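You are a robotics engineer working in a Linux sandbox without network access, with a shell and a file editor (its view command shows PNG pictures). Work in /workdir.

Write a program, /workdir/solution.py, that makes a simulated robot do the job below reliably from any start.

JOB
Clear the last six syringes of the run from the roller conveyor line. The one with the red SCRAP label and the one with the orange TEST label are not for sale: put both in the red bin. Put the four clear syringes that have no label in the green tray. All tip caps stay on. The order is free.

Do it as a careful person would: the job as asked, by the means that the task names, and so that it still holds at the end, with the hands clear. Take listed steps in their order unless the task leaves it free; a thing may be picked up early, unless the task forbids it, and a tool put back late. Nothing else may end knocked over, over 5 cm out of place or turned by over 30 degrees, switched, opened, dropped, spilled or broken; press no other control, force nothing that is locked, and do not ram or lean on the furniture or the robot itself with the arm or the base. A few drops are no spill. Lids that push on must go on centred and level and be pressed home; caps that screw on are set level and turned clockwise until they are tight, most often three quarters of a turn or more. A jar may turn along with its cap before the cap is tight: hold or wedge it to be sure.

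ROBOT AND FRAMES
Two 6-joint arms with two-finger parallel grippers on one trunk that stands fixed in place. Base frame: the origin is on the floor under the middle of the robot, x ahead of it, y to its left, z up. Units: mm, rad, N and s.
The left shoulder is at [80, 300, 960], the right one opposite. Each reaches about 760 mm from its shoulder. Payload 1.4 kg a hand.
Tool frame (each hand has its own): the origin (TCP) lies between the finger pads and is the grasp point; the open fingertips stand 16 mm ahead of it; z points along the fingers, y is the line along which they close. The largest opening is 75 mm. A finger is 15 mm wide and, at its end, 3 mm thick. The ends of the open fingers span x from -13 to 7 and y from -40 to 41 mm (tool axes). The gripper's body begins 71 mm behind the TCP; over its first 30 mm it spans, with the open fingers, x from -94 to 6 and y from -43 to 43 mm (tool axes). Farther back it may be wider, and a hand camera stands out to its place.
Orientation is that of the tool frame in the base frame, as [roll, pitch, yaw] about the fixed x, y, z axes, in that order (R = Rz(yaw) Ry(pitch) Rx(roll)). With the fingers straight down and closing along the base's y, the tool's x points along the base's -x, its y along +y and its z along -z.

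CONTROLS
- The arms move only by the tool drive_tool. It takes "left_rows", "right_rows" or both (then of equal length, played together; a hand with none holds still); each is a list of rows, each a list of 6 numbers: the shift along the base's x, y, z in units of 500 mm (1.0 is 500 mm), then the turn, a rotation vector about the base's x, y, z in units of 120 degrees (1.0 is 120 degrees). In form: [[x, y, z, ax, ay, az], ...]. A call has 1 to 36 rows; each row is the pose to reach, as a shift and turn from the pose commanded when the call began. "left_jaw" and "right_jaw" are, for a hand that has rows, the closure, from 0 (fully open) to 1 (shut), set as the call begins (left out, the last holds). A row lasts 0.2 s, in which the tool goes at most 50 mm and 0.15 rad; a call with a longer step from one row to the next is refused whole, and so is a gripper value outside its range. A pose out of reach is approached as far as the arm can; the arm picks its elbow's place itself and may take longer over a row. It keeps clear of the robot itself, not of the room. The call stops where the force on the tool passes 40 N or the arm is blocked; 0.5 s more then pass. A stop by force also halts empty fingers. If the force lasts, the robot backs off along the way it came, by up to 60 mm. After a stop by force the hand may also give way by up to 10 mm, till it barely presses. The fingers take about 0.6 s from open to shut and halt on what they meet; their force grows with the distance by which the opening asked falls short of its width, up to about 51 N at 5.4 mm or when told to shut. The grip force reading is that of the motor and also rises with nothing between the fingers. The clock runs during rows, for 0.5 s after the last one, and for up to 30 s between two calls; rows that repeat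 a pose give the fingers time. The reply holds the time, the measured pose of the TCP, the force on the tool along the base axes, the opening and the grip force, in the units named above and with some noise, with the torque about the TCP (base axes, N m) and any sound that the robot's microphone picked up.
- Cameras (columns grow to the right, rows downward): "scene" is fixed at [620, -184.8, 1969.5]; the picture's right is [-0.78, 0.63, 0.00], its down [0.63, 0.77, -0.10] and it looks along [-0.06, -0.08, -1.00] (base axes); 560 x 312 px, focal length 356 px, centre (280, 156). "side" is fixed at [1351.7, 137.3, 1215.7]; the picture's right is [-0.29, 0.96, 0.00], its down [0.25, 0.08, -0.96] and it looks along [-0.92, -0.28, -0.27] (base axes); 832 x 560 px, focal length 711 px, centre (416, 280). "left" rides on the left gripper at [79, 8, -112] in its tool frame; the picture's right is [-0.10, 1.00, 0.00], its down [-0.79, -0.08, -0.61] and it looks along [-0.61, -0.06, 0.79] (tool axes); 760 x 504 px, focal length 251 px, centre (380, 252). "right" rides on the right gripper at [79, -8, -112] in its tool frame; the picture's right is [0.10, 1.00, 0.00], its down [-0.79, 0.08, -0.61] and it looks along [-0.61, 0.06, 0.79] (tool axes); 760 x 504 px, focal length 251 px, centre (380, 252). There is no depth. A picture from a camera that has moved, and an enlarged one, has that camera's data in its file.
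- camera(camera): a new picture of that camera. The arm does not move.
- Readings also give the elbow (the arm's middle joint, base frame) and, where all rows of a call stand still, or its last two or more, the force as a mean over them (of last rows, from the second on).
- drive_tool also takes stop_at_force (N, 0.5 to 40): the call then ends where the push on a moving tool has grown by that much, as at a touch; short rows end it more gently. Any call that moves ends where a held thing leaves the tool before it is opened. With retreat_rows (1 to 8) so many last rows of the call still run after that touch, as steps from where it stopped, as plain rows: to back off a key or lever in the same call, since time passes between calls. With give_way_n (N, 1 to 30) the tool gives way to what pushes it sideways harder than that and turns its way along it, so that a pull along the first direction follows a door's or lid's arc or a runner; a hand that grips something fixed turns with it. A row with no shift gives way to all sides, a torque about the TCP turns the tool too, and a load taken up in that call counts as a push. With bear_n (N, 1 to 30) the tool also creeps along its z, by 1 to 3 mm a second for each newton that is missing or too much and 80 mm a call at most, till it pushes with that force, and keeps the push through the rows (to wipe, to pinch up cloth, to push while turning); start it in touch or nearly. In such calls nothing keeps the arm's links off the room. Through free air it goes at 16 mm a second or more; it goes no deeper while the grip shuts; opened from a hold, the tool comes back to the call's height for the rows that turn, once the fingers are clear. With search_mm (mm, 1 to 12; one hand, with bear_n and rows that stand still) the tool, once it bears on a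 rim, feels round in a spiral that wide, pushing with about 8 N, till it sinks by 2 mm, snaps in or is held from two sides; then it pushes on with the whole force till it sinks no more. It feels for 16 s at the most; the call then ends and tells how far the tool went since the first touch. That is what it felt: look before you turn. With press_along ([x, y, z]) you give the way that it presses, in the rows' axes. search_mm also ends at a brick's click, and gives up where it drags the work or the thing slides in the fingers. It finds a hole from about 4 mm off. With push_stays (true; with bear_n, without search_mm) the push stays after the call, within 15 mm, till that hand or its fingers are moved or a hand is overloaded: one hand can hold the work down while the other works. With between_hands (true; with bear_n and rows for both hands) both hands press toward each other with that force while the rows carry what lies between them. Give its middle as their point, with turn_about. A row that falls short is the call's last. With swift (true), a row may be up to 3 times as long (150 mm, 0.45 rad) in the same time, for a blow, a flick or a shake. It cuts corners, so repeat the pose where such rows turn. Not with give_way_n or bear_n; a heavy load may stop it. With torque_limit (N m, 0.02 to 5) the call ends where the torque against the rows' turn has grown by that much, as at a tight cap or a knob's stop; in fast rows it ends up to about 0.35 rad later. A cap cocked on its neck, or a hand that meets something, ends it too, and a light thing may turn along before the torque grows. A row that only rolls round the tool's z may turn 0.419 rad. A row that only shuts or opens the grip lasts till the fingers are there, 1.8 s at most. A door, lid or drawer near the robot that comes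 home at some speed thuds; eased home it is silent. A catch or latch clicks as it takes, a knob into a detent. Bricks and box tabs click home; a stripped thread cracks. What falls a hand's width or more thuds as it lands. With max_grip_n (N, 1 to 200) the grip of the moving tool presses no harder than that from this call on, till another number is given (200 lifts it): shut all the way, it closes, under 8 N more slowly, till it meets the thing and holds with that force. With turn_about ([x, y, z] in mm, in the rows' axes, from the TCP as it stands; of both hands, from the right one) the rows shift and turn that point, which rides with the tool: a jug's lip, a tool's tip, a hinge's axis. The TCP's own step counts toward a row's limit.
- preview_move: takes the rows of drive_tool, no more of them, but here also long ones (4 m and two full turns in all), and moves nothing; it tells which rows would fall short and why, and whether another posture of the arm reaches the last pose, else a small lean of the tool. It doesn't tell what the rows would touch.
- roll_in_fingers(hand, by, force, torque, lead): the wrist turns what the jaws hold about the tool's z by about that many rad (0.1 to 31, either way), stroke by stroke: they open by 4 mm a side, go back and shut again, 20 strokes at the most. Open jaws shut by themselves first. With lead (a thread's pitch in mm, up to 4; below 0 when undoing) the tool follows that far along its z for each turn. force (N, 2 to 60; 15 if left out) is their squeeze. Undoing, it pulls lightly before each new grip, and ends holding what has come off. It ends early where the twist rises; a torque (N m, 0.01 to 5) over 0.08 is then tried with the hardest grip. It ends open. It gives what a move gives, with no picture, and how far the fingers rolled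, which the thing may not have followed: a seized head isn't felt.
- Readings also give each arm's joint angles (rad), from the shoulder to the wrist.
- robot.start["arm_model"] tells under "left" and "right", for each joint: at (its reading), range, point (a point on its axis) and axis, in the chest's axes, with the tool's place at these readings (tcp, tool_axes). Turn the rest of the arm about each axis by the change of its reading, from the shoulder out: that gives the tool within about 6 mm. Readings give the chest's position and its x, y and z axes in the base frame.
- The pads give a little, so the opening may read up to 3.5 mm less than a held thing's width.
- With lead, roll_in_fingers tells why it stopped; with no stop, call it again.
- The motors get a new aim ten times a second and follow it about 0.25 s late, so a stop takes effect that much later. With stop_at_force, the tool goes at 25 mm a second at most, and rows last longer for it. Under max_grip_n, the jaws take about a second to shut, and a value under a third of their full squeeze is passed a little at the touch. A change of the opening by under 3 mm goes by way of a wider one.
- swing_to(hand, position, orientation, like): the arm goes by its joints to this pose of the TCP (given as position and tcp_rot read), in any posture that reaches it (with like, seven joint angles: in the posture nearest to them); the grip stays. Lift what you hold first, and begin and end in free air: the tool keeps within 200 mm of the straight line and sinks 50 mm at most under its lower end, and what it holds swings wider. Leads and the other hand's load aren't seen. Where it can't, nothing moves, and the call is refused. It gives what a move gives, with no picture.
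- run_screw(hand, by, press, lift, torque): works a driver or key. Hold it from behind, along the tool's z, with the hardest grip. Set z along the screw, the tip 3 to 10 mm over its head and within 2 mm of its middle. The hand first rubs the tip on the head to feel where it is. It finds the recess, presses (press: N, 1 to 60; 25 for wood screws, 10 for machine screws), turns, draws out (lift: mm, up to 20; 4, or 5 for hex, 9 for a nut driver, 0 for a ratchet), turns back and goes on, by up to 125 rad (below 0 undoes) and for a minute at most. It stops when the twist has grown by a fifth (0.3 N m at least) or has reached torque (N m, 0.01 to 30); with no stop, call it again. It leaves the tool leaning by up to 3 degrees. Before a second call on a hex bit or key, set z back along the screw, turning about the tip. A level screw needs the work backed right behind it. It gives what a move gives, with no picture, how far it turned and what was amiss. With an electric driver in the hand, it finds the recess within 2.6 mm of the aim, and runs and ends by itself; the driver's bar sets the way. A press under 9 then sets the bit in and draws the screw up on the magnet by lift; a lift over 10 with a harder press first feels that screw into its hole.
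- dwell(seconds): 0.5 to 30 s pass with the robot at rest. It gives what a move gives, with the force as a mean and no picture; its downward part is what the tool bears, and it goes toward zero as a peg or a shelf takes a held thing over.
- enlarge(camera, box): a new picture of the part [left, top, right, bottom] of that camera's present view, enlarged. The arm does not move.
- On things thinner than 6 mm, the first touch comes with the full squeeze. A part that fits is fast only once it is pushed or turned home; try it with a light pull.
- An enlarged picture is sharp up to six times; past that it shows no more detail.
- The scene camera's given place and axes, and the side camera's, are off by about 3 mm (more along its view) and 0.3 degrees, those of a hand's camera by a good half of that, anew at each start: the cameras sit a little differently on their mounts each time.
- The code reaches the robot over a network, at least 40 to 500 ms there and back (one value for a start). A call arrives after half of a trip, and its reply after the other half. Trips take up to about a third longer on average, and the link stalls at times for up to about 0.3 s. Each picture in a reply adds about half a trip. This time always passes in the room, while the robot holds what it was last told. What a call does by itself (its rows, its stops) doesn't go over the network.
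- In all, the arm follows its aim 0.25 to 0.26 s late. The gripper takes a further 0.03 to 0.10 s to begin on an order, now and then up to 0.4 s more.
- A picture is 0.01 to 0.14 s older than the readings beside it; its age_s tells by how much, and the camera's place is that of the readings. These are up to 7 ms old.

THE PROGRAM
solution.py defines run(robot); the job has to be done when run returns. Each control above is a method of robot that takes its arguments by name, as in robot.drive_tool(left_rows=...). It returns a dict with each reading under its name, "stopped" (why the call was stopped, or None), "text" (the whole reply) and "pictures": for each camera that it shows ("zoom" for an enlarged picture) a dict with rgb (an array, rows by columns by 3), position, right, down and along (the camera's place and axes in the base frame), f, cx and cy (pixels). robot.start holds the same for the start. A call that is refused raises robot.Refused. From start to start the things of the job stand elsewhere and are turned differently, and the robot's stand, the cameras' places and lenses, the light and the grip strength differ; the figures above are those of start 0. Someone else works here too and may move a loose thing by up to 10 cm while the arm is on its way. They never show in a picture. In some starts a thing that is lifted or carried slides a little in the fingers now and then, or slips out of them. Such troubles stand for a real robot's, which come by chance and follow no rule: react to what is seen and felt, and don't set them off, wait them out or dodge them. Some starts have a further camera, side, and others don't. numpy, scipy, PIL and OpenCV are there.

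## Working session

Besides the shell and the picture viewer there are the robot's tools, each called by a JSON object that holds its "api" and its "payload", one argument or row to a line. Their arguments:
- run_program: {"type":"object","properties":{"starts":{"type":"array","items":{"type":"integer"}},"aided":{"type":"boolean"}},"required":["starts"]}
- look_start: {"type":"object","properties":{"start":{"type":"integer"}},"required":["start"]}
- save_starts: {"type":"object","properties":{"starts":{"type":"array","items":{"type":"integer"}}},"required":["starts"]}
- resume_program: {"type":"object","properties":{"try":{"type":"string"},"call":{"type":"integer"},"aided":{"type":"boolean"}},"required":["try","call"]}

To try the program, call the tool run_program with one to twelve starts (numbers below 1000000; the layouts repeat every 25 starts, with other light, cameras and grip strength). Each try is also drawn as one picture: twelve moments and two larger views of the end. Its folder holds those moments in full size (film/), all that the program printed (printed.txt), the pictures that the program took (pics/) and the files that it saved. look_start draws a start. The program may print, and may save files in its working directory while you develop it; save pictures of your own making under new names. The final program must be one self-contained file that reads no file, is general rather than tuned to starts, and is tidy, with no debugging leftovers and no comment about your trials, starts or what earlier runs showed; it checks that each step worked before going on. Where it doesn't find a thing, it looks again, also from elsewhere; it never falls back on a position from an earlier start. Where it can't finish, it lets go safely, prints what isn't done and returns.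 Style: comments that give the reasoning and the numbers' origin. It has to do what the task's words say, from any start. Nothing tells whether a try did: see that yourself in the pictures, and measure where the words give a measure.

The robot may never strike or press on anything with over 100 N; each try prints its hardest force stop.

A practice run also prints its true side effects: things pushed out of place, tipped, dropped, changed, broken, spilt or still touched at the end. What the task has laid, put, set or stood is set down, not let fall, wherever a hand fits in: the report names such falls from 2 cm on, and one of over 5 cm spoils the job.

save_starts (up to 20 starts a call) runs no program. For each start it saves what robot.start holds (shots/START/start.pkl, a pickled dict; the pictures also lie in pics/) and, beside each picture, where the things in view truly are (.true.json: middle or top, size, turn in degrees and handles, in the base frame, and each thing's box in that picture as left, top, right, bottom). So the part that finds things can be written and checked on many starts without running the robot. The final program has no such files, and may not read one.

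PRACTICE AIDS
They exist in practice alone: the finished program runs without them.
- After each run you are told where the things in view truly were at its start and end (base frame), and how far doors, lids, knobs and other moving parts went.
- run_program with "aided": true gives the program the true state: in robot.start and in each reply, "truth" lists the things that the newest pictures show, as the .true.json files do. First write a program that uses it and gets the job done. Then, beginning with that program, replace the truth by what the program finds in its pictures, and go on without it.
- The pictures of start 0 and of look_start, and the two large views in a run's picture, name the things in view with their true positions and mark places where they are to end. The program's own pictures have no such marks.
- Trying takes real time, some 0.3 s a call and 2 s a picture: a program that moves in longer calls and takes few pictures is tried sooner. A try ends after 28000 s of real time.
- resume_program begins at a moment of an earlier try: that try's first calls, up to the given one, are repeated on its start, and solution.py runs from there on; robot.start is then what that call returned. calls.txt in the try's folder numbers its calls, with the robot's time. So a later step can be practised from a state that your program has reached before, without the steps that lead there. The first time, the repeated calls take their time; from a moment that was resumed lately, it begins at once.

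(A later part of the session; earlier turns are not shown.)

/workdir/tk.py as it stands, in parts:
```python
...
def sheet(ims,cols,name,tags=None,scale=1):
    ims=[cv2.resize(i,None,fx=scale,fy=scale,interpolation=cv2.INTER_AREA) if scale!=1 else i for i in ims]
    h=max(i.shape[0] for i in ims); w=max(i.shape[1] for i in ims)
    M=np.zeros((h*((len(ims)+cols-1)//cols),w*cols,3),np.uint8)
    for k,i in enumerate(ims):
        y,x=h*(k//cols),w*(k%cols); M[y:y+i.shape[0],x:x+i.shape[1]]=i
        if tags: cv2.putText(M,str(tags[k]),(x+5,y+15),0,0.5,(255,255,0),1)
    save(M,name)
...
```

```bash
cd /workdir && sed -n 760,1250p solution.py
```

```text
# The part of the room that the right arm can work in, with a border (lowest and highest x, y).
AREA = np.array([[0.0, -850.0], [1000.0, 350.0]])


def sharpened(robot, picture, points, zoom=3):
    """The scene camera's picture, larger, with enlarged tiles pasted in wherever these points are."""
    size = np.array(picture["rgb"].shape[1::-1])
    whole = dict(picture, rgb=cv2.resize(picture["rgb"], None, fx=zoom, fy=zoom),
                 **{key: zoom * picture[key] for key in ("f", "cx", "cy")})
    view, tile = View(picture), size // zoom
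    for corner in tile * np.unique(np.minimum(view.pixels(points[view.shows(points)]) // tile, zoom - 1), axis=0):
        part = robot.enlarge(camera="scene", box=[int(v) for v in (*corner, *(corner + tile))])["pictures"]["zoom"]
        scale = whole["f"] / part["f"]
        left, top = np.array([whole["cx"] - scale * part["cx"], whole["cy"] - scale * part["cy"]]) - zoom * corner
        warp = np.array([[scale, 0, left + (scale - 1) / 2], [0, scale, top + (scale - 1) / 2]])
        rgb = cv2.warpAffine(part["rgb"], warp, tuple(map(int, zoom * tile)), borderMode=cv2.BORDER_REPLICATE)
        (x0, y0), (x1, y1) = np.int32([zoom * corner, zoom * (corner + tile)])
        # Each tile has an exposure of its own.
        gain = whole["rgb"][y0:y1, x0:x1].mean((0, 1)) / rgb.mean((0, 1))
        whole["rgb"][y0:y1, x0:x1] = np.clip(rgb * gain, 0, 255)
    return View(whole)


class Plan:
    """A level plane of a view, resampled as a map: columns along x, rows along y."""

    def __init__(self, view, z, cell, area=AREA):
        self.cell = cell
        x, y = np.meshgrid(*(np.arange(low, high, cell) for low, high in area.T))
        self.points = np.stack([x, y, np.full(x.shape, z)], -1)
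        self.px, self.seen = view.pixels(self.points), view.shows(self.points)
        self.features = sample(view.features, self.px)

    def matches(self, image, pattern, radius, headings):
        """How well pattern(x, y), a function of a thing's own axes, fits at each heading and place;
        1 is a perfect match."""
        n = int(radius / self.cell)
        x, y = np.meshgrid(*[np.arange(-n, n + 1) * self.cell] * 2)
        image = np.float32(image * self.seen)
        kernels = (np.float32(pattern(c * x + s * y, c * y - s * x))
                   for c, s in zip(np.cos(headings), np.sin(headings)))
        return np.array([cv2.filter2D(image, -1, kernel / kernel[kernel > 0].sum(), borderType=cv2.BORDER_CONSTANT)
                         for kernel in kernels])

    def peak(self, scores, headings):
        at = np.unravel_index(scores.argmax(), scores.shape)
        return scores[at], level(*self.points[at[1:]], headings[at[0]])


def find_box(view, box):
    """The pose of a box, or None: a patch of its colour and size, with none of that colour round it."""
    plan = Plan(view, TABLE_Z + 0.7 * box.size[2], 4.0)
    colour = plan.features[..., box.channel]
    colour = ramp(colour - np.median(colour[plan.seen]), 0.25 * box.tint, 0.75 * box.tint)
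    # Bleached pixels have lost the camera's colour cast, and so may seem greener than the table.
    colour[sample(view.rgb, plan.px)[..., :2].min(-1) > 240] = 0
    # Closing bridges the syringes that may lie in it.
    colour = cv2.morphologyEx(colour, cv2.MORPH_CLOSE, cv2.getStructuringElement(cv2.MORPH_ELLIPSE, (9, 9)))

    def pattern(x, y):
        outside = np.maximum(abs(x) - box.size[0] / 2, abs(y) - box.size[1] / 2)
        return (outside < 0) - 1.0 * ((outside >= 0) & (outside < 24))

    headings = np.arange(0, 180, 5) * DEG
    scores = plan.matches(colour, pattern, 150, headings)
    # The arm may hide part of it, so a little under half of its colour and its edges will do.
    support, found = 0.45, None
    for _ in range(2):
        score, T = plan.peak(scores, headings)
        T[2, 3] = TABLE_Z
        fit = fit_edges(view, lambda move: box_edges(view, move @ T, box, 4),
                        twists(6 * T[:3, :2].T, [4 * DEG * UP]), T[:3, 3], restarts=6)
        if score > 0.4 and fit.support > support and fit.weakest > 0.15:
            support, found = fit.support, fit.move @ T
        if support > 0.8:
            break
        # The boxes are not far from square, so the patch may have matched best crosswise.
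        scores[abs(np.cos(headings - heading_of(T))) > np.cos(45 * DEG)] = 0
    return found


def find_line(view, near):
    """The frame of the conveyor by the point `near` on the table's side, or None. Eleven rollers
    in a row, blue with dark gaps, are matched; nothing else in the room has their pitch."""
    plan = Plan(view, ROLLER_Z + 3, 3.0)
    blueness = plan.features[..., BLUE] - plan.features[..., LIGHT]
    stripes = np.clip(blueness - np.median(blueness[plan.seen]), 0, 0.4)

    def pattern(x, y):
        return np.cos(2 * np.pi * y / PITCH) * (abs(x) < ROLLER_HALF) * (abs(y) < 5.5 * PITCH)

    headings = np.arange(0, 180, 2) * DEG
    score, T = plan.peak(plan.matches(stripes, pattern, 185, headings), headings)
    T[2, 3] = ROLLER_Z
    if place_in(T, near)[0] < 0:
        T = T @ level(0, 0, 0, np.pi)
    # Follow the rollers there in steps, so that the error of the heading cannot add up.
    goal = round(place_in(T, near)[1] / PITCH)
    for step in (0, goal // 2, goal - goal // 2):
        T = T @ level(0, step * PITCH, 0, 0)
        fit = fit_edges(view, lambda move: outlines(view, rollers(move @ T, -10, 10), 4),
                        twists([9 * T[:3, 0], 5 * T[:3, 1]], [1.5 * DEG * UP]), T[:3, 3])
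        T = fit.move @ T
    # Syringes and glints cover many of the rollers' edges, so a third of them will do.
    return T if score > 0.025 and fit.support > 0.3 else None


def standing_out(view, cell, before):
    """For each pixel, from 0 to 1, how far it stands out as a syringe would: light on the rollers,
    colourless in a box, and elsewhere different from an earlier view of the cell (if any). Each
    ramp begins above the grain and shading of that ground and ends at a barrel's contrast."""
    # On the far side the band ends with the rollers, since the rail beyond them is light too.
    band = np.array(list(itertools.product((2 - ROLLER_HALF, GAP_HALF), (-700, 700), [VALLEY_Z - ROLLER_Z])))
    parts = [polyline(carry(cell.line, band[[0, 1, 3, 2]]), 40)]
    for box in (TRAY, BIN):
        # Only what shows within the rim counts; the outer walls may bear a white sticker.
        solid = box_solid(cell.boxes[box], box)
        parts += [solid, solid[solid[:, 2] > TABLE_Z + box.size[2] / 2]]
    region = painted(view, [[part] for part in parts])
    features, image = view.features, np.zeros(region.shape, np.float32)
    if before is not None:
        # The running median takes out shadows and changes of the exposure.
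        change = np.uint8(np.clip(128 + 100 * (features - before.features)[..., :3], 0, 255))
        change = cv2.absdiff(change, cv2.medianBlur(change, 61)).max(-1) / 100
        image = cv2.blur(ramp(change, 0.05, 0.15), (3, 3)) * (region == 0) * ~before.hidden
    light = features[..., LIGHT][region == 1]
    image[region == 1] = ramp(light - np.median(light), 0.2, 0.55) if light.size else 0
    for number, box in ((3, TRAY), (5, BIN)):
        inside = cv2.erode(np.uint8(region == number), np.ones((5, 5))) > 0
        if inside.any():
            colour, light = features[..., box.channel][inside], features[..., LIGHT][inside]
            # Deep shadows are colourless too, but dark.
            image[inside] = (ramp((np.percentile(colour, 60) - colour) / box.tint, 0.4, 0.8)
                             * ramp(light - np.median(light), -0.7, -0.45))
    return np.float32(image * ~view.hidden)


def spot_syringes(view, cell, before, foot):
    """Scores and rough poses of what looks like a syringe, on a plane between all their heights."""
    plan = Plan(view, 882.0, 2.0)
    image = sample(standing_out(view, cell, before), plan.px)

    def pattern(x, y):
        outside = abs(y) - radius_at(x)
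        return np.select([outside < 0, (outside < 7) & (abs(x) < HALF_LENGTH + 6)], [1.0, -0.8], 0)

    allowed = cell.within_bounds(plan.points) & (np.linalg.norm(plan.points - foot, axis=-1) < FARTHEST)
    headings = np.arange(0, 360, 5) * DEG
    scores = plan.matches(image, pattern, 84, headings) * allowed
    for _ in range(2 * COUNT):
        best, T = plan.peak(scores, headings)
        if best < 0.27:
            return
        # Each pixel counts for one syringe only, or a row of flanges would pass for a further one.
        x, y, _ = place_in(T, plan.points).transpose(2, 0, 1)
        weights = pattern(x, y)
        yield min(best, np.sum(weights * image) / np.sum(weights > 0)), T
        image[(abs(x) < HALF_LENGTH + 3) & (abs(y) < radius_at(0.95 * x) + 2)] = 0
        # Matches that lie along this one are the same syringe again; one across it may be another.
        for score, across in zip(scores, abs(np.sin(headings - heading_of(T)))):
            if across < np.sin(28 * DEG):
                score[(abs(x) < 130) & (abs(y) < 14 + 50 * across)] = 0


def label_share(view, T):
    """The share of the barrel's middle that is red or orange: half as red as the bin, or more."""
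    x, y = grid(np.arange(-32, 8, 1.5), [-5, -2.5, 0, 2.5, 5])
    points = carry(T, np.c_[x, y, np.sqrt(BARREL_R ** 2 - y ** 2)])
    return float(np.mean(sample(view.features, view.pixels(points)[None])[0, :, RED] > 0.3))


def is_bare_roller(view, cell, T):
    """Whether the outline of a syringe at T holds only a roller, which is of much the same shape
    but dark. A barrel stands out all along, though the fingers may hide up to half of it."""
    barrel = carry(T, np.outer(np.linspace(-55, 25, 20), [1, 0, 0]))
    barrel = barrel[abs(place_in(cell.line, barrel)[:, 0]) < ROLLER_HALF]
    return len(barrel) > 10 and sample(standing_out(view, cell, None), view.pixels(barrel)[None]).mean() < 0.25


def find_syringes(view, cell, before, foot):
    """The spots at which a syringe's outline is found too, the surest first. Glints on the rollers
    and the edges of the rails pass one of the two tests, but hardly both. A label covers most of
    the barrel's middle, but its print and a glint take some of that, so a small share counts."""
    found = []
    for score, rough in spot_syringes(view, cell, before, foot):
        if score > 0.25:
            support, T = cell.search_syringe(view, rough, view.eye, [0, -16, 16, -32, 32])
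            T = cell.resting(T, view.eye)
            if cell.box_round(T[:3, 3]):
                # The ground is plain there, but a wall's shadow may swallow one side of the outline.
                is_sure = score * support > 0.2 and support > 0.45
            else:
                is_sure = score * support > 0.25 and (support > 0.6 or cell.in_valley(T))
            if is_sure:
                found.append((score * support, Syringe(T, label_share(view, T) > 0.15)))
    return [syringe for _, syringe in sorted(found, key=lambda entry: -entry[0])]


# ---------------------------------------------------------------- moving the arm

# Friction holds each joint this far (rad) behind its command, in the way that it last turned;
# fitted to pairs of commanded and read poses.
DEAD_BAND = np.array([2.0, 13.0, 7.0, 5.5, 4.5, 4.0]) / 1000


class Trouble(Exception):
    """Something is not as planned, and the cell has to be looked at again."""


class Arm:
    """The right arm. Its methods take real poses. The readings are off from those by a shift and
    by a twist; the twist comes from sagging joints and so swings round with the first joint."""

    def __init__(self, robot):
        self.robot, self.reach = robot, Reach(robot.start)
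        self.shift, self.twist = np.zeros(3), np.eye(3)
        self.take_readings(robot.start)
        self.aim, self.lag = self.reading, np.zeros(6)
        view = View(robot.start["pictures"]["right"])
        self.camera = np.linalg.inv(self.reading) @ view.camera
        self.mount = self.find_mount(view)

    def find_mount(self, view):
        """How far the hand's camera sits from its given place, from where it shows the fingers."""
        def fingers(move):
            edges = outlines(view, [(hand_solids(move @ self.reading, self.width), LIGHT, -5.0)], 4)
            return edges.only(place_in(move @ self.reading, edges.points)[:, 2] > -50)

        fit = fit_edges(view, fingers, twists(2 * np.eye(3)), self.reading[:3, 3])
        return shifted(np.eye(4), -fit.move[:3, 3] @ self.reading[:3, :3] * (fit.support > 0.4))

    def take_readings(self, reply):
        self.reading = pose(Rotation.from_euler("xyz", reply["right_tcp_rot"]).as_matrix(), reply["right_position"])
        self.width = reply["right_width"]

    def twist_at(self, T):
        swing = about(2, self.reach.bearing(T[..., :3, 3]))
        return swing @ self.twist @ np.swapaxes(swing, -1, -2)

    @property
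    def pose(self):
        return pose(self.twist_at(self.reading) @ self.reading[:3, :3], self.reading[:3, 3] + self.shift)

    def is_at(self, T):
        """Take T, as found in a picture, for the tool's real pose."""
        swing = about(2, self.reach.bearing(self.reading[:3, 3]))
        self.twist = swing.T @ T[:3, :3] @ self.reading[:3, :3].T @ swing
        self.shift = T[:3, 3] - self.reading[:3, 3]

    def as_read(self, T):
        return pose(np.swapaxes(self.twist_at(T), -1, -2) @ T[..., :3, :3], T[..., :3, 3] - self.shift)

    def look(self):
        """A new picture from the hand's camera; its given place is also the newest reading."""
        view = View(self.robot.camera(camera="right")["pictures"]["right"])
        self.reading = view.camera @ np.linalg.inv(self.camera)
        self.place(view)
        return view

    def place(self, view):
        view.camera = self.pose @ self.mount @ self.camera

    def play(self, aims, step=25.0, wait=0, **options):
        """Command these poses in turn, then stay for `wait` rows. A row takes at most `step` mm and
        0.1 rad, two thirds of the robot's limit. Near full stretch a small move whips the elbow
        round and the hand swings far off its readings, so rows are shortened there, as the inverse
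        root of the stretch left."""
        path = [self.aim]
        for aim in self.reach.leaned(np.array(aims), 2.5):
            start = path[-1]
            shift, spin = aim[:3, 3] - start[:3, 3], turn_of(aim[:3, :3] @ start[:3, :3].T)
            parts = np.linspace(0, 1, int(max(4 * np.linalg.norm(shift), 1000 * np.linalg.norm(spin))) + 2)[1:, None]
            path += list(pose(turn(parts * spin) @ start[:3, :3], start[:3, 3] + parts * shift))
        path = np.array(path)
        effort = np.max([np.linalg.norm(np.diff(path[:, :3, 3], axis=0), axis=1) / step,
                         np.linalg.norm(np.diff(path[:, :3, :3], axis=0), axis=(1, 2)) / np.sqrt(2) / 0.1,
                         50 * abs(np.diff(np.maximum(self.reach.joints(path)[1], 3) ** -0.5))], 0).cumsum()
        marks = np.linspace(0, effort[-1], int(effort[-1]) + 2)[1:-1]
        path = path[[*np.searchsorted(effort, marks) + 1] + [-1] * (1 + wait)]
        for part in np.array_split(path, len(path) // 36 + 1):
            rows = np.c_[(part[:, :3, 3] - self.aim[:3, 3]) / 500,
                         turn_of(part[:, :3, :3] @ self.aim[:3, :3].T) / (120 * DEG)]
            reply = self.robot.drive_tool(right_rows=rows.tolist(), **options)
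            self.take_readings(reply)
            for change in np.diff(self.reach.joints(np.array([self.aim, *part]))[0], axis=0):
                self.lag = np.clip(self.lag + change, -DEAD_BAND, DEAD_BAND)
            # A call that ends early or falls short leaves the command where the tool has got to.
            fell_short = "out of reach" in reply["text"]
            self.aim = self.reading if reply["stopped"] or fell_short else part[-1]
            if reply["stopped"]:
                raise Trouble(f"a move was stopped ({reply['stopped']})")
            if np.linalg.norm(self.aim[:3, 3] - part[-1, :3, 3]) > 25:
                raise Trouble("a move fell short")

    def grip(self, opening):
        self.play([self.aim], wait=4, right_jaw=float(np.clip(1 - opening / 75, 0, 1)), max_grip_n=GRIP_FORCE)

    def let_loose(self, opening):
        """Open the fingers, then bring them back by 3.5 mm, though not onto a barrel. Within a lane
        of the tray they open only to about 24.5 mm; left wedged there, they would lift the tray."""
        self.grip(opening)
        self.grip(max(self.width - 3.5, 2 * BARREL_R + 0.5))

    def straight_over(self, reading, heights):
        """Poses at these heights over a reading, leaned outward so as to stretch the arm no more."""
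        slack = np.clip(self.reach.slack(reading, [3]), 5, SLACK)
        return self.reach.leaned(shifted(reading, np.outer(heights, UP)), slack)

    def creep(self, T, height=0.0, step=10.0):
        """A short way to a pose, or to a height over it, to within about 2 mm. The command keeps its
        present lead over the tool, which bears the arm's weight, and crosses the dead band of each
        joint that turns back."""
        wanted, = self.straight_over(self.as_read(T), [height])
        goal, now, aim = self.reach.joints(np.array([wanted, self.reading, self.aim]))[0]
        lag = np.clip(self.lag + 4 * (goal - now), -DEAD_BAND, DEAD_BAND)
        command = self.reach.tool(aim + goal - now + lag - self.lag) @ np.linalg.inv(self.reach.tool(aim)) @ self.aim
        if wanted[2, 3] < self.reading[2, 3] - 2:
            # Near full stretch the shoulder turns up as the tool sinks; that must not lift the tool.
            command[2, 3] = min(command[2, 3], self.aim[2, 3])
        self.play([command], step, wait=1)

    def lower(self, T):
        """Down to a pose; tells whether it got there. The joints are soft, so a collision shows
        as a lag long before the force reading tells; short steps keep it to a few newtons. A step
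        nearly doubles where the shoulder sticks, so the last is the shortest."""
        top = self.pose[2, 3] - T[2, 3]
        for height in [*np.linspace(top, min(top, 6), int(abs(top - 6) / 13) + 2)[1:], 0]:
            if height < top - 6 and self.pose[2, 3] < T[2, 3] + height + 3:
                continue
            # A joint that merely sticks comes along at the second attempt.
            for _ in range(2):
                self.creep(T, height)
                if self.pose[2, 3] < T[2, 3] + height + 6:
                    break
            else:
                return False
        return True

    def rise(self, height):
        self.play(self.straight_over(self.reading, np.linspace(0, height, 6)[2:]), step=12.0)

    def angles(self, T):
        """The tool's heading (from the bearing of the arm's foot), pitch and roll: see tool_turn."""
        heading, roll, pitch = Rotation.from_matrix(T[:3, :3] @ about(0, np.pi)).as_euler("ZXY")
        return np.array([wrap(heading - self.reach.bearing(T[:3, 3])), -pitch, roll])

    def travel(self, goal, blocks, load=np.zeros((0, 3)), **options):
        """To a pose by way of free air, as low as the blocks allow for the hand and for its load
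        (points in the tool frame). The tool leans outward where it could not reach otherwise."""
        start, a, b = self.pose, self.angles(self.pose), self.angles(goal)
        n = int(max(np.linalg.norm(goal[:3, 3] - start[:3, 3]) / 20, np.abs(b - a).max() / 0.08)) + 2
        places, (heading, pitch, roll) = np.linspace(start[:3, 3], goal[:3, 3], n), np.linspace(a, b, n).T
        # The way bends round the arm's foot, 260 mm off it unless one of its ends is nearer; on
        # the straight way, the folded arm could swing into the trunk.
        outward = (places - self.reach.foot) * [1, 1, 0]
        radius = np.linalg.norm(outward, axis=1, keepdims=True)
        places += unit(outward) * np.maximum(min(radius[[0, -1]].min(), 260) - radius, 0)
        path = pose(tool_turn(heading + self.reach.bearing(places), pitch, roll), places)
        points = np.concatenate([hand_points(self.width), load])
        for _ in range(2):
            read = self.reach.leaned(self.as_read(path), SLACK)
            leaned = pose(self.twist_at(path) @ read[:, :3, :3], path[:, :3, 3])
            lift = np.maximum(lift_needed(carry(leaned, points), TRAVEL_GAP, blocks), 0)
            # Rise early and sink late, at no more than 15 mm a row.
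            apart = abs(np.subtract.outer(np.arange(n), np.arange(n)))
            path[:, 2, 3] += (lift - 15 * np.maximum(apart - 1, 0)).max(1)
        self.play(self.reach.leaned(self.as_read(path), SLACK), **options)


# ---------------------------------------------------------------- choosing grasps and releases

@dataclass(frozen=True)
class Pinch:
    places: tuple       # where along the syringe, from its middle
    thickness: float    # of what is pinched there
    opening: float      # on the way down
    depth: float        # of the fingertips below the barrel's axis
    press: float        # how far beyond that they are commanded
    roll: float         # the most degrees by which the hand may lean sideways to gain reach


# Places at which the 15 mm wide fingers are clear of the flange and of the barrel's shoulder.
BARREL_PLACES = (-30, -15, 0, 12, 22)
# In a valley the fingertips can get no lower than the crowns of the two rollers, so they are set
# down on these. With more roll, the lower one would stop short of the barrel's widest part.
IN_VALLEY = Pinch(BARREL_PLACES, 2 * BARREL_R, 34.0, 1.5, 7.0, 7.5)
# Elsewhere they stop half way to the ground; in the tray they must fit between the ribs.
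LOOSE = Pinch((-48, *BARREL_PLACES), 2 * BARREL_R, 32.0, 4.0, 4.0, 22.5)
IN_TRAY = Pinch((-48, *BARREL_PLACES), 2 * BARREL_R, 25.0, 4.0, 3.0, 15.0)
# The cap juts out over the rail, so a leaning hand can get round it. It then bears only the
# syringe's own weight, on a short way to a valley where the barrel can be reached.
BY_CAP = Pinch((52, 58), 7.5, 18.0, 3.0, 6.0, 30.0)
LET_GO_OPENING = 25.0   # 3.5 mm a side off the barrel
LONGEST_FALL = 45.0     # mm; the job allows 50
HOVER = 45.0            # mm over a grasp, from where the hand's camera checks it
# Points on a syringe, for tests of its clearance.
LOAD = np.concatenate([revolved(np.eye(4), [(x, r)])[::3] for x, r in
                       [(-75, 12), (-67, FLANGE_R)] + [(x, BARREL_R) for x in (-50, -30, -10, 10, 30)]
                       + [(x, 4) for x in (45, 60, 75)]])


# All costs below are weighed against each other in one unit: a millimetre of fall at the release.

def spots_in(cell, box, foot):
    """Poses in which a syringe may be laid into a box, and what each costs. The side away from
    the arm's foot is filled first, so that the leaning hand need not reach over the others. The
    bin's walls are high, so there it keeps 8 mm off them, for the error of the hand and the hold."""
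    T = cell.boxes[box]
    if box is TRAY:
        # The outer lanes are aimed at 2 mm inward, to give the flange as much room as the barrel.
        x, y, heading = grid([0], [-1.5 * LANE + 2, -0.5 * LANE, 0.5 * LANE, 1.5 * LANE - 2], [0, np.pi])
    else:
        x, y, heading, flip = grid([-5, 0, 5], np.arange(-37.5, 38, 7.5), np.arange(-30, 31, 6) * DEG, [0, np.pi])
        heading = heading + flip
    spots = level(x, y, WALL + LYING, heading)
    room = np.array(box.size[:2]) / 2 - WALL - abs(carry(spots, LOAD)[..., :2]).max(1)
    fits = room.min(1) > (8 if box is BIN else 0)
    spots, room = T @ spots[fits], room[fits]
    cost = 30 * cell.crowd(spots, 0.6 * LANE) - 0.03 * np.linalg.norm(spots[:, :3, 3] - foot, axis=1)
    if box is BIN:
        cost += 0.7 * np.maximum(14 - room, 0).sum(1) + 10 * abs(np.sin(heading_of(spots) - heading_of(T)))
    return spots, cost - cost.min()


def free_valleys(cell, foot):
    """Poses in which a syringe may be laid back on the rollers, and what each costs: best are
    those a little over half the arm's reach away, where any grasp can be made."""
    valley, backward = grid(np.arange(-12, 12) + 0.5, [0, 1])
    # Laid backward, it rests its flange on the rail.
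    spots = cell.line @ level(0, valley * PITCH, VALLEY_Z - ROLLER_Z + 6 * backward, np.pi * backward)
    far = abs(np.linalg.norm(spots[:, :3, 3] - foot, axis=1) - 500)
    return spots, 200 * cell.crowd(spots, 1.5 * PITCH) + 25 * backward + 0.1 * far


def pinches(facing, along, pitch, depth):
    """Tool poses in the frame of a syringe, with the fingertips' lowest corner `depth` mm below
    its axis and `along` mm from its middle."""
    R = tool_turn(facing, pitch, 0)
    corner = TIP + np.multiply.outer(-np.sign(pitch), [FINGER_FRONT[-1], 0, 0])
    return pose(R, np.stack(np.broadcast_arrays(along, 0, -depth), -1) - np.einsum("nij,nj->ni", R, corner))


def rolled(syringes, holds, rolls):
    """Tool poses for every syringe pose, hold and roll about the syringe's axis, in that order."""
    return syringes[:, None, None] @ pose(about(0, rolls), np.zeros(3)) @ holds[:, None]


def reach_cost(arm, tools, rise):
    """Small for poses that are well within reach, also `rise` mm higher; infinite out of reach."""
    slack = np.minimum(*(arm.reach.slack(arm.as_read(shifted(tools, up * UP))) for up in (0, rise)))
    return np.where(slack > 4, 0.5 * np.maximum(SLACK + 6 - slack, 0) + 40 / np.maximum(slack, 4), np.inf)


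def clearance(tools, opening, blocks, at_tips):
    """How far tool poses must rise for the hand to be clear, by `at_tips` mm at the fingertips.
    The tool's turn is known to a few degrees, so the margin grows with the distance from them."""
    points = hand_points(opening)
    margin = at_tips + 0.06 * np.linalg.norm(points - TIP, axis=1)
    return np.concatenate([lift_needed(carry(part, points), margin, blocks)
                           for part in np.array_split(tools, len(tools) // 2000 + 1)])


def releases(arm, cell, place, holds, near=None):
    """For each hold, the best way to lay its syringe down at a place: its cost and the tool pose.
    The cost is mostly the height in mm from which the syringe has to be let go; if the hand is
    already there, the way from its pose `near` counts too."""
    spots, spot_cost = free_valleys(cell, arm.reach.foot) if place is LINE else spots_in(cell, place, arm.reach.foot)
    rolls = np.arange(-48, 49, 6) * DEG
    tools = rolled(spots, holds, rolls)
    cost = np.zeros(tools.shape[:3]) + spot_cost[:, None, None] + 6 * rolls ** 2
    if near is not None:
        cost += 0.05 * np.linalg.norm(tools[..., :2, 3] - near[:2, 3], axis=-1)
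        cost += 4 * np.linalg.norm(tools[..., :3, :3] - near[:3, :3], axis=(-2, -1))
    blocks = cell.blocks()
    lift = np.full(cost.shape, 2.0)
    if place is not LINE:
        lift[:] = lift_needed(carry(spots, LOAD), 2.0, blocks)[:, None, None]
    # Only the promising poses are worth the test of the whole hand. By that test the fingertips
    # stay over the tray's ribs, since a lane has little room for them to open.
    rough = cost + lift + reach_cost(arm, tools, 2 * TRAVEL_GAP)
    fair = rough < rough.min((0, 2), keepdims=True) + LONGEST_FALL
    lift[fair] = np.maximum(lift[fair], clearance(tools[fair], LET_GO_OPENING, blocks, 3.5))
    tools = shifted(tools, lift[..., None] * UP)
    cost[fair] += reach_cost(arm, tools[fair], 2 * TRAVEL_GAP)
    # Falls beyond 14 mm count threefold, to stay under 2 cm in spite of the arm's error.
    cost = np.where(fair & (lift < LONGEST_FALL), cost + lift + 2 * np.maximum(lift - 14, 0), np.inf)
    if place is TRAY:
        # The hand's camera has to see the tray past the bin, which may stand right beside it.
        eyes = (tools[fair] @ arm.camera)[:, :3, 3]
        sight_lines = np.linspace(eyes, (eyes + cell.boxes[TRAY][:3, 3]) / 2, 6, axis=1)
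```

```bash
cd /workdir && sed -n 1250,1740p solution.py
```

```text
        sight_lines = np.linspace(eyes, (eyes + cell.boxes[TRAY][:3, 3]) / 2, 6, axis=1)
        cost[fair] += 0.5 * np.maximum(lift_needed(sight_lines, 15.0, [box_block(cell.boxes[BIN], BIN_SIZE)]), 0)
    choices = []
    for hold in range(len(holds)):
        spot, roll = np.unravel_index(cost[:, hold].argmin(), cost[:, hold].shape)
        choices.append((cost[spot, hold, roll], tools[spot, hold, roll]))
    return choices


def choose_grasp(arm, cell, syringe, pinch):
    """The tool pose for picking a syringe up, in its frame, or None. The pitch stays in the hold
    and decides how the hand can lean in the box, so grasp and release are chosen together.
    Beyond 45 degrees of pitch the hand's camera would come down to the conveyor's cover."""
    facing, along, pitch = grid([0, np.pi], pinch.places, np.arange(-45, 21, 7.5) * DEG)
    holds, rolls = pinches(facing, along, pitch, pinch.depth), np.arange(-pinch.roll, pinch.roll + 1, 2.5) * DEG
    tools = rolled(syringe.pose[None], holds, rolls)[0]
    cost = reach_cost(arm, tools, 20) + 2.5 * abs(rolls) / DEG
    # Best is a pinch at the centre of mass, pitched a little so that the camera sees it well.
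    cost += (0.004 * (along + 10) ** 2 + 16 * (pitch + 15 * DEG) ** 2)[:, None]
    able = np.isfinite(cost)
    # The conveyor may be touched, but the boxes would be pushed away.
    margin = -0.5 if cell.over_line(syringe.pose[:3, 3]) else 2.5
    hindered = np.maximum(clearance(tools[able], pinch.opening, cell.blocks(syringe), margin), 0)
    cost[able] += np.where(hindered < 12, 10 * hindered, np.inf)
    best = np.argsort(cost.min(1))[:20]
    best = best[np.isfinite(cost.min(1)[best])]
    if not len(best):
        return None
    choices = releases(arm, cell, LINE if pinch is BY_CAP else syringe.box, holds[best])
    hold = best[np.argmin(cost.min(1)[best] + [min(release_cost, 500) for release_cost, _ in choices])]
    return np.linalg.inv(syringe.pose) @ tools[hold, cost[hold].argmin()]


# ---------------------------------------------------------------- the job

# Places from the arm's foot at which the folded arm hides nothing of the work from above.
PARKS = ([150, 190], [220, 20])


class Job:
    def __init__(self, robot):
        self.robot, self.arm, self.cell = robot, Arm(robot), Cell()
        self.held = None        # the syringe in the fingers; its pose is where it was picked up
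        self.hold = None        # the tool's pose in the frame of that syringe
        self.pinch = IN_VALLEY  # how it is held
        self.errors = {}        # the hand's error as last measured at the conveyor and at each box
        self.before = None      # the first view of the whole cell from above
        self.misses = []        # the places at which a syringe was reached for in vain, and how
        self.troubles = 0       # how many steps in a row have gone wrong

    # ---- looking at the whole cell

    def folded(self, offset, z, pitch):
        place = np.append(self.arm.reach.foot[:2] + offset, z)
        return pose(tool_turn(self.arm.reach.bearing(place), pitch, 0), place)

    def scene_view(self):
        x, y = grid(*(np.arange(low, high, 40) for low, high in AREA.T))
        points = np.c_[x, y, np.full(len(x), LINE_TOP)]
        points = points[np.linalg.norm(points - self.arm.reach.foot, axis=1) < FARTHEST + HALF_LENGTH]
        if self.cell.complete:
            points = points[self.cell.within_bounds(points)]
        view = sharpened(self.robot, self.robot.camera(camera="scene")["pictures"]["scene"], points)
        view.hidden = covered(view, self.arm.reach.solids(self.arm.pose))
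        return view

    def hand_view(self, offset, z):
        arm = self.arm
        arm.travel(self.folded(offset, z, -10 * DEG), [], right_jaw=0.0)
        view = arm.look()
        view.hidden = covered(view, arm.reach.solids(arm.pose)[:3] + hand_solids(arm.pose, arm.width))
        return view

    def overviews(self, known):
        """Views of the cell, each from elsewhere, and whether it was taken with the arm parked.
        If the scene camera does not show all, the hand's camera looks into the bin, whose walls
        hide part of its floor, and then at everything else from three bearings."""
        arm = self.arm
        if self.held:
            # A syringe waits low over the rollers, in case it slips.
            self.carry_to(shifted(self.release_at(LINE), HOVER * UP), known)
            yield self.scene_view(), False
            return
        for offset in PARKS:
            arm.travel(self.folded(offset, 1020, -20 * DEG), known.blocks())
            yield self.scene_view(), True
        if self.cell.complete:
            # With the hand 70 mm short of the bin's middle, all of its floor shows past the fingers.
            way = (self.cell.boxes[BIN][:3, 3] - arm.reach.foot)[:2]
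            view = self.hand_view(unit(way) * min(np.linalg.norm(way) - 70, 560), 1040)
            if self.locate_hand(view, BIN, 7, 3):
                view.hidden |= ~covered(view, [box_solid(self.cell.boxes[BIN], BIN)])
                yield view, False
        for bearing in np.array([25, -15, -55]) * DEG:
            view = self.hand_view(330 * np.array([np.cos(bearing), np.sin(bearing)]), 1080)
            if self.cell.complete:
                self.locate_hand(view, LINE, 7, 3, spread=12)
                view.hidden |= covered(view, [box_solid(self.cell.boxes[BIN], BIN)])
            yield view, False

    def add_syringes(self, view, is_parked):
        cell = self.cell
        for syringe in find_syringes(view, cell, self.before if is_parked else None, self.arm.reach.foot):
            is_hidden = self.held and cell.over_line(syringe.pose[:3, 3])
            if len(cell.syringes) < COUNT and not is_hidden and not any(map(syringe.coincides, cell.syringes)):
                cell.syringes.append(syringe)
        if is_parked and self.before is None:
            view.hidden |= covered(view, [box_solid(T, box) for box, T in cell.boxes.items()]
                                   + [solid for s in cell.syringes for solid in syringe_solids(s.pose)])
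            self.before = view

    def survey(self):
        """Find the boxes and the syringes anew, and look from elsewhere while any is missing."""
        known, foot = self.cell, self.arm.reach.foot
        cell = Cell(known.line, known.blocked)
        if self.held:
            # The hand will hide part of the conveyor, so what lay there is taken to lie there still.
            cell.syringes = [s for s in known.syringes if known.over_line(s.pose[:3, 3])]
        unsearched = []
        for view, is_parked in self.overviews(known):
            for box in (TRAY, BIN):
                T = None if box in cell.boxes else find_box(view, box)
                if T is not None:
                    cell.boxes[box] = T
            if cell.line is None and TRAY in cell.boxes:
                cell.line = find_line(view, (cell.boxes[TRAY][:3, 3] + foot) / 2)
            # Syringes can be told from their ground only once it is known what that ground is.
            unsearched.append((view, is_parked))
            if not cell.complete:
                continue
            self.cell = cell
            while unsearched:
                self.add_syringes(*unsearched.pop(0))
            if len(cell.syringes) == COUNT:
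                break
        if not cell.complete:
            raise Trouble("the conveyor, the tray or the bin was not found")

    # ---- looking with the hand's camera

    def load(self):
        return carry(np.linalg.inv(self.hold), LOAD) if self.held else np.zeros((0, 3))

    def visible_in(self, view, with_load=True):
        """A filter that drops the edges which the hand or its load may cover."""
        solids = hand_solids(self.arm.pose, self.arm.width)
        if with_load and self.held:
            solids += syringe_solids(self.arm.pose @ np.linalg.inv(self.hold))
        return uncovered(view, solids)

    def landmark_edges(self, view, landmark, move, spread):
        """The edges of a box, or of the rollers by the hand and of the syringes between them."""
        cell, tool = self.cell, self.arm.pose[:3, 3]
        if landmark is BIN:
            return box_edges(view, move @ cell.boxes[BIN], BIN)
        if landmark is TRAY:
            # Its ribs may be hidden by its syringes, and any part of it by the bin.
            inside = [solid for s in cell.syringes if cell.box_round(s.pose[:3, 3]) is TRAY
                      for solid in syringe_solids(move @ s.pose)]
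            edges = uncovered(view, inside)(box_edges(view, move @ cell.boxes[TRAY], TRAY))
            return edges and past_bin(edges, view.eye, move @ cell.boxes[BIN])
        middle = round(place_in(cell.line, tool)[1] / PITCH)
        near = [s for s in cell.syringes if cell.in_valley(s.pose)
                and abs(place_in(cell.line, s.pose[:3, 3])[1] / PITCH - middle) < spread + 1]
        edges = outlines(view, rollers(move @ cell.line, middle - spread, middle + spread)
                         + [(syringe_solids(move @ s.pose), LIGHT, 4.0) for s in near])
        return edges and Cell(move @ cell.line).above_covers(edges, view.eye)

    def locate_hand(self, view, landmark, mm, degrees, spread=4):
        """Correct the hand's pose by a thing whose place is known; tells whether it was found."""
        visible = self.visible_in(view)
        # The rollers all look alike, so a wider search could only mistake one for its neighbour.
        fit = fit_edges(view, lambda move: visible(self.landmark_edges(view, landmark, move, spread)),
                        twists(mm * np.eye(3), degrees * DEG * np.eye(3)), self.arm.pose[:3, 3],
                        restarts=0 if landmark is LINE else 16)
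        found = np.linalg.inv(fit.move) @ self.arm.pose
        if landmark is LINE:
            is_found = fit.support > 0.55
        else:
            # A wrong pose can match two thirds of a box's edges, and a box has no room for a 5 mm
            # error. A jump of three times the usual error means that the box itself has been moved,
            # unless a new look from above keeps showing it in the same place.
            jump = np.linalg.norm(found[:2, 3] - self.arm.pose[:2, 3])
            is_found = fit.support > 0.7 and fit.weakest > 0.15 and fit.doubt < 4.5 and jump < 20 + 3 * self.troubles
        if is_found:
            self.arm.is_at(found)
            self.arm.place(view)
        return is_found

    def sight(self, landmark, rough=False, needed=True):
        """Find the hand by the conveyor or a box. After a long move it may be off by some 7 mm
        and 3 degrees, after a short one by a third of that."""
        view = self.arm.look()
        if self.locate_hand(view, landmark, *((7, 3) if rough else (2.5, 1))):
            self.errors[landmark] = self.arm.shift, self.arm.twist
        elif needed:
            # The fault may lie in the error measured here before, so that is not used again.
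            self.errors.pop(landmark, None)
            self.expect_error_of(landmark)
            raise Trouble(f"the {landmark.name} does not look as expected")
        return view

    def expect_error_of(self, landmark):
        """Go by the hand's error as last measured there, or else at the conveyor, which stands fast."""
        self.arm.shift, self.arm.twist = self.errors.get(landmark) or self.errors.get(LINE) or (np.zeros(3), np.eye(3))

    def sight_syringe(self, view, syringe, rough=False):
        """Correct a syringe's pose; from above, it may even have been seen the wrong way round."""
        cell, visible = self.cell, self.visible_in(view)
        if rough:
            support, T = cell.search_syringe(view, syringe.pose, syringe.pose[:3, 3] + 1e4 * UP, [0, -12, 12], visible)
        else:
            fit = cell.fit_syringe(view, syringe.pose, 3, visible)
            support, T = fit.support, fit.move @ syringe.pose
        # Glare may bleach the ground along one whole side of it.
        if support < (0.55 if rough else 0.4) or (rough and is_bare_roller(view, cell, T)):
            raise Trouble("a syringe is not where it was")
        syringe.pose = T

    def sight_load(self, view):
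        """Measure how the syringe sits in the fingers; it can slide and swivel between the pads."""
        self.check_grip()
        tool, visible = self.arm.pose, self.visible_in(view, with_load=False)
        believed, pinched = tool @ np.linalg.inv(self.hold), carry(tool, TIP[None])[0]
        along, across, upward = believed[:3, 0], tool[:3, 1], believed[:3, 2]
        # Fingertips that stood on the rollers hold the barrel at a well-known depth.
        depth = 0.7 if self.pinch is IN_VALLEY else 2.0
        freedom = twists([2 * along, depth * upward, 0.2 * across], [1.5 * DEG * across, DEG * upward])

        def fit_from(slide, swivel, yaw):
            R = turn((swivel * across + yaw * upward) * DEG)
            T = pose(R, pinched - R @ pinched) @ shifted(believed, slide * along)
            fit = fit_edges(view, lambda move: visible(outlines(view, [(syringe_solids(move @ T), ANY, 3.5)], 3)),
                            freedom, pinched)
            return fit.support, fit.move @ T, np.hypot(slide, swivel)

        support, T, _ = fit_from(0, 0, 0)
        if support < 0.75:
            # Seen almost end on, many poses look alike; a big change needs better evidence.
            starts = grid(np.arange(-18, 19, 9), np.arange(-18, 19, 6), [-4, 0, 4])
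            found = max(map(fit_from, *starts), key=lambda found: found[0] - 0.003 * found[2])
            if found[0] > 0.84:
                support, T, _ = found
        if support < 0.6:
            raise Trouble("the syringe sits askew in the fingers")
        self.hold = np.linalg.inv(T) @ tool

    # ---- moving a syringe

    def is_gripping(self):
        """The pads give a little, so the opening reads up to 3.5 mm less than what they hold."""
        return -4 < self.arm.width - self.pinch.thickness < 1.5

    def check_grip(self):
        if not self.is_gripping():
            raise Trouble("the syringe is not between the fingers")

    def pick(self, syringe, pinch):
        """Take hold of a syringe and lift it. The grasp is chosen anew if the closer look shows
        that the syringe lies otherwise than it seemed from above."""
        arm, cell = self.arm, self.cell
        landmark, in_valley = cell.landmark_by(syringe), cell.in_valley(syringe.pose)

        def over(height):
            return shifted(syringe.pose @ grasp, height * UP)

        for _ in range(3):
            grasp, planned = choose_grasp(arm, cell, syringe, pinch), syringe.pose
            if grasp is None:
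                raise Trouble("the fingers cannot get at a syringe")
            arm.travel(over(HOVER), cell.blocks(), right_jaw=1 - pinch.opening / 75)
            self.sight_syringe(self.sight(landmark, rough=True, needed=in_valley), syringe, rough=True)
            if planned[:3, 0] @ syringe.pose[:3, 0] > 0.95 and arm.reach.slack(arm.as_read(over(10))) > 3:
                break
        else:
            raise Trouble("it is unclear how a syringe lies")
        if cell.is_done(syringe):
            raise Trouble("a syringe is in its place after all")
        # At 28 mm the fingertips are still over the syringe's flange and the tray's rim.
        if in_valley:
            arm.play([arm.as_read(over(28))])
        elif not arm.lower(over(28)):
            raise Trouble("something is in the way of the hand")
        # The fingertips pass the syringe with 3 to 8 mm to spare, so they must be within 3 mm.
        for height in (20, 16, 13):
            arm.creep(over(height))
            self.sight_syringe(self.sight(landmark, needed=in_valley), syringe)
            if abs(place_in(over(height), arm.pose[:3, 3])[1]) < 3:
                break
        arm.creep(over(9), step=5.0)
        # Press once, unless the hand has sunk that far by itself, and again if it hangs high.
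        # Hard fingertips meet hard rollers, so this goes at only 10 mm a second.
        for enough in (2 - pinch.press, 3):
            if arm.pose[2, 3] > over(enough)[2, 3]:
                arm.creep(over(-pinch.press), step=2.0)
        self.pinch = pinch
        arm.grip(0)
        self.check_grip()
        # The pads centre the syringe between them, but touch too little of it to turn it.
        local = np.linalg.inv(arm.pose) @ syringe.pose
        pinched = local[:3, 3] + local[:3, 0] * place_in(local, TIP)[0]
        self.held, self.hold = syringe, np.linalg.inv(shifted(local, [0, -pinched[1], 0]))
        cell.syringes.remove(syringe)
        arm.rise(HOVER)
        self.check_grip()
        # Shut on the cap, the fingers hide the whole syringe from the hand's camera.
        if pinch is not BY_CAP:
            self.sight_load(arm.look())

    def carry_to(self, goal, cell):
        """Carry the syringe along the conveyor and over the table, not across the gap to the floor.
        The hand stays higher than the bin near the boxes, since these may have been moved."""
        arm = self.arm
        blocks = cell.blocks() + [block(T, 0, 0, 200, 200, TABLE_Z + box.size[2]) for box, T in cell.boxes.items()]
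        ends = [place for place in (arm.pose[:3, 3], goal[:3, 3]) if cell.over_line(place)]
        if len(ends) == 1:
            across, _, height = place_in(cell.line, ends[0])
            corner = carry(cell.line, np.array([[across, place_in(cell.line, cell.boxes[TRAY][:3, 3])[1], height]]))[0]
            way = polyline([ends[0], corner], 10)
            way = way[np.linalg.norm((way - arm.reach.foot)[:, :2], axis=1) < 580]
            if len(way) > 3:
                on_line = arm.pose if cell.over_line(arm.pose[:3, 3]) else goal
                arm.travel(pose(on_line[:3, :3], way[-1]), cell.blocks(), self.load())
        arm.travel(goal, blocks, self.load())
        self.check_grip()

    def set_down(self, release):
        """Lower the syringe, let go and draw the hand out."""
        arm = self.arm
        top = arm.pose[2, 3] - release[2, 3]
        if not arm.lower(release):
            self.cell.blocked.append((release @ np.linalg.inv(self.hold))[:3, 3])
            raise Trouble("something is in the way of the syringe")
        self.check_grip()
        arm.let_loose(LET_GO_OPENING)
        self.held = None
        arm.rise(top + 20)

    def release_at(self, place, near=None):
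        arm = self.arm
        (cost, release), = releases(arm, self.cell, place, self.hold[None], near)
        if not np.isfinite(cost):
            raise Trouble(f"the {place.name} is out of reach")
        return release

    def put(self):
        """Take the held syringe to its box, line the hand up there and set the syringe down."""
        arm, cell, box = self.arm, self.cell, self.held.box
        self.expect_error_of(box)
        release = self.release_at(box)
        self.carry_to(release, cell)
        try:
            view = self.sight(box, rough=True)
        except Trouble:
            # From higher up, more of the box is in view.
            arm.rise(HOVER)
            view = self.sight(box, rough=True)
        self.sight_load(view)
        release = self.release_at(box, release)
        for _ in range(3):
            # Half way through the gap over the rim, the joints already bear as they will at the end.
            arm.travel(shifted(release, 20 * UP), cell.blocks(), self.load())
            arm.creep(release, arm.pose[2, 3] - release[2, 3] - TRAVEL_GAP / 2)
            # If this closer look keeps failing, the one from above has to do.
            self.sight_load(self.sight(box, needed=self.troubles < 2))
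            release = self.release_at(box, release)
            if np.linalg.norm(release[:2, 3] - arm.pose[:2, 3]) < 6:
                break
        self.set_down(release)

    def needs_new_hold(self):
        """Whether the syringe had better be laid back and taken anew where the arm is free to lean:
        if it hangs by its cap, or if that shortens a long fall into its box by 15 mm (45 in cost)."""
        arm, cell, box = self.arm, self.cell, self.held.box
        if self.pinch is BY_CAP:
            return True
        valleys, valley_cost = free_valleys(cell, arm.reach.foot)
        again = Syringe(valleys[valley_cost.argmin()], self.held.labelled)
        (cost, _), = releases(arm, cell, box, self.hold[None])
        if cost < 45 or np.linalg.norm(again.pose[:3, 3] - self.held.pose[:3, 3]) < 3 * PITCH:
            return False
        hold = choose_grasp(arm, cell, again, IN_VALLEY)
        return hold is not None and releases(arm, cell, box, hold[None])[0][0] + 45 < cost

    def lay_back(self):
        """Lay the syringe on the rollers, to take hold of it anew."""
        self.expect_error_of(LINE)
        release = self.release_at(LINE)
        self.carry_to(shifted(release, HOVER * UP), self.cell)
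        self.sight(LINE, rough=True, needed=False)
        self.set_down(release)

    def let_go(self):
        """The last resort: lower the syringe onto whatever lies below, feeling for it, and open."""
        for _ in range(15):
            height = self.arm.pose[2, 3]
            self.arm.creep(shifted(self.arm.pose, -10 * UP))
            if self.arm.pose[2, 3] > height - 3:
                break
        self.held = None
        self.back_off()

    def back_off(self):
        """After a trouble: keep a syringe that is still held well, let go of anything else, and rise."""
        if not (self.held and self.is_gripping()):
            self.held = None
            self.arm.let_loose(max(self.arm.width + 8, LET_GO_OPENING))
        self.arm.rise(np.clip(TABLE_Z + BIN_SIZE[2] + HOVER - self.arm.pose[2, 3], 10, None))

    # ---- the whole

    def next_pick(self):
        """The misplaced syringe to take next and its pinch, or None. Loose ones go first, from the
        top, unless they keep making trouble; then those by the tray, so that none is carried over
        another. What was missed twice waits; so does a fetch by the cap, which needs free valleys."""
        cell, options = self.cell, []
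        for syringe in (s for s in cell.syringes if not cell.is_done(s)):
            place = syringe.pose[:3, 3]
            if cell.in_valley(syringe.pose):
                ways, rank = (IN_VALLEY, BY_CAP), cell.beyond(TRAY, place)
            else:
                ways = (IN_TRAY,) if cell.box_round(place) is TRAY else (LOOSE, BY_CAP)
                rank = (0 if self.troubles < 2 else 5000) - place[2]
            for pinch in ways:
                missed = sum(np.linalg.norm(place - old) < 15 and how is pinch for old, how in self.misses)
                if missed < 4:
                    options.append(((missed // 2, pinch is BY_CAP, rank), syringe, pinch))
        for _, syringe, pinch in sorted(options, key=lambda option: option[0]):
            self.expect_error_of(cell.landmark_by(syringe))
            if choose_grasp(self.arm, cell, syringe, pinch) is not None:
                return syringe, pinch
        return None

    def step(self):
        """Look at the cell and move one syringe; tells whether there was any to move. After three
        troubles in a row, a syringe that is still held is laid down, to be taken anew."""
        self.survey()
        if self.held and self.troubles >= 3:
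            self.lay_back()
            return True
        if not self.held:
            chosen = self.next_pick()
            if chosen is None:
                return False
            syringe, pinch = chosen
            self.misses.append((syringe.pose[:3, 3], pinch))    # until it is in the fingers
            self.pick(syringe, pinch)
            self.misses.pop()
        if self.needs_new_hold():
            self.lay_back()
        else:
            self.put()
        return True

    def attempt(self, action):
        """The action's result, or None after a trouble, from which the hand has then backed off.
        A picture with nothing to fit can make the algebra fail; that is a trouble like any other."""
        try:
            return action()
        except (Trouble, self.robot.Refused, np.linalg.LinAlgError) as trouble:
            print(f"Backing off, since {trouble}.")
        with suppress(Trouble, self.robot.Refused):
            self.back_off()
        return None

    def work(self):
        """Step by step until nothing is left to move. The bounds on the steps only make sure that a
        hopeless job ends, with the syringe laid down and the hand clear."""
        for _ in range(6 * COUNT):
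            moved = self.attempt(self.step)
            if moved is False:
                return
            self.troubles = 0 if moved else self.troubles + 1
            if self.troubles >= 10:
                break
        if self.held:
            self.attempt(self.lay_back)
        if self.held:
            self.attempt(self.let_go)
        self.attempt(self.survey)

    def report(self):
        for box, wanted in ((TRAY, PLAIN), (BIN, LABELLED)):
            there = sum(s.box is box and self.cell.is_done(s) for s in self.cell.syringes)
            print(f"{'Done' if there == wanted else 'NOT DONE'}: {there} of {wanted} syringes seen in the {box.name}.")


def run(robot):
    job = Job(robot)
    job.work()
    job.report()
```

```bash
cd /workdir && sed -n 165,197p runs/041_start439/calls.txt | tr '\n' ';'; python3 - <<'E'
import cv2, tk
ns=[214,218,220,235,238]
ims=[cv2.imread(f'runs/041_start439/pics/{n}_right.png')[...,::-1] for n in ns]
tk.sheet(ims,2,'a',tags=[str(n) for n in ns],scale=0.9)
E
```

```text
165 237.4 s drive_tool;166 240.1 s drive_tool;167 241.7 s drive_tool;168 243.6 s drive_tool;169 248.3 s drive_tool;170 248.4 s camera;171 248.6 s enlarge;172 248.8 s enlarge;173 249.0 s enlarge;174 249.2 s enlarge;175 249.4 s enlarge;176 249.6 s enlarge;177 249.8 s enlarge;178 250.1 s enlarge;179 262.7 s drive_tool;180 262.8 s camera;181 263.9 s drive_tool;182 265.1 s drive_tool;183 265.2 s camera;184 266.8 s drive_tool;185 269.5 s drive_tool;186 271.9 s drive_tool;187 273.5 s drive_tool;188 273.6 s camera;189 278.0 s drive_tool;190 282.7 s drive_tool;191 282.9 s camera;192 284.4 s drive_tool;193 284.5 s camera;194 285.7 s drive_tool;195 290.4 s drive_tool;196 292.1 s drive_tool;197 292.2 s camera;
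```

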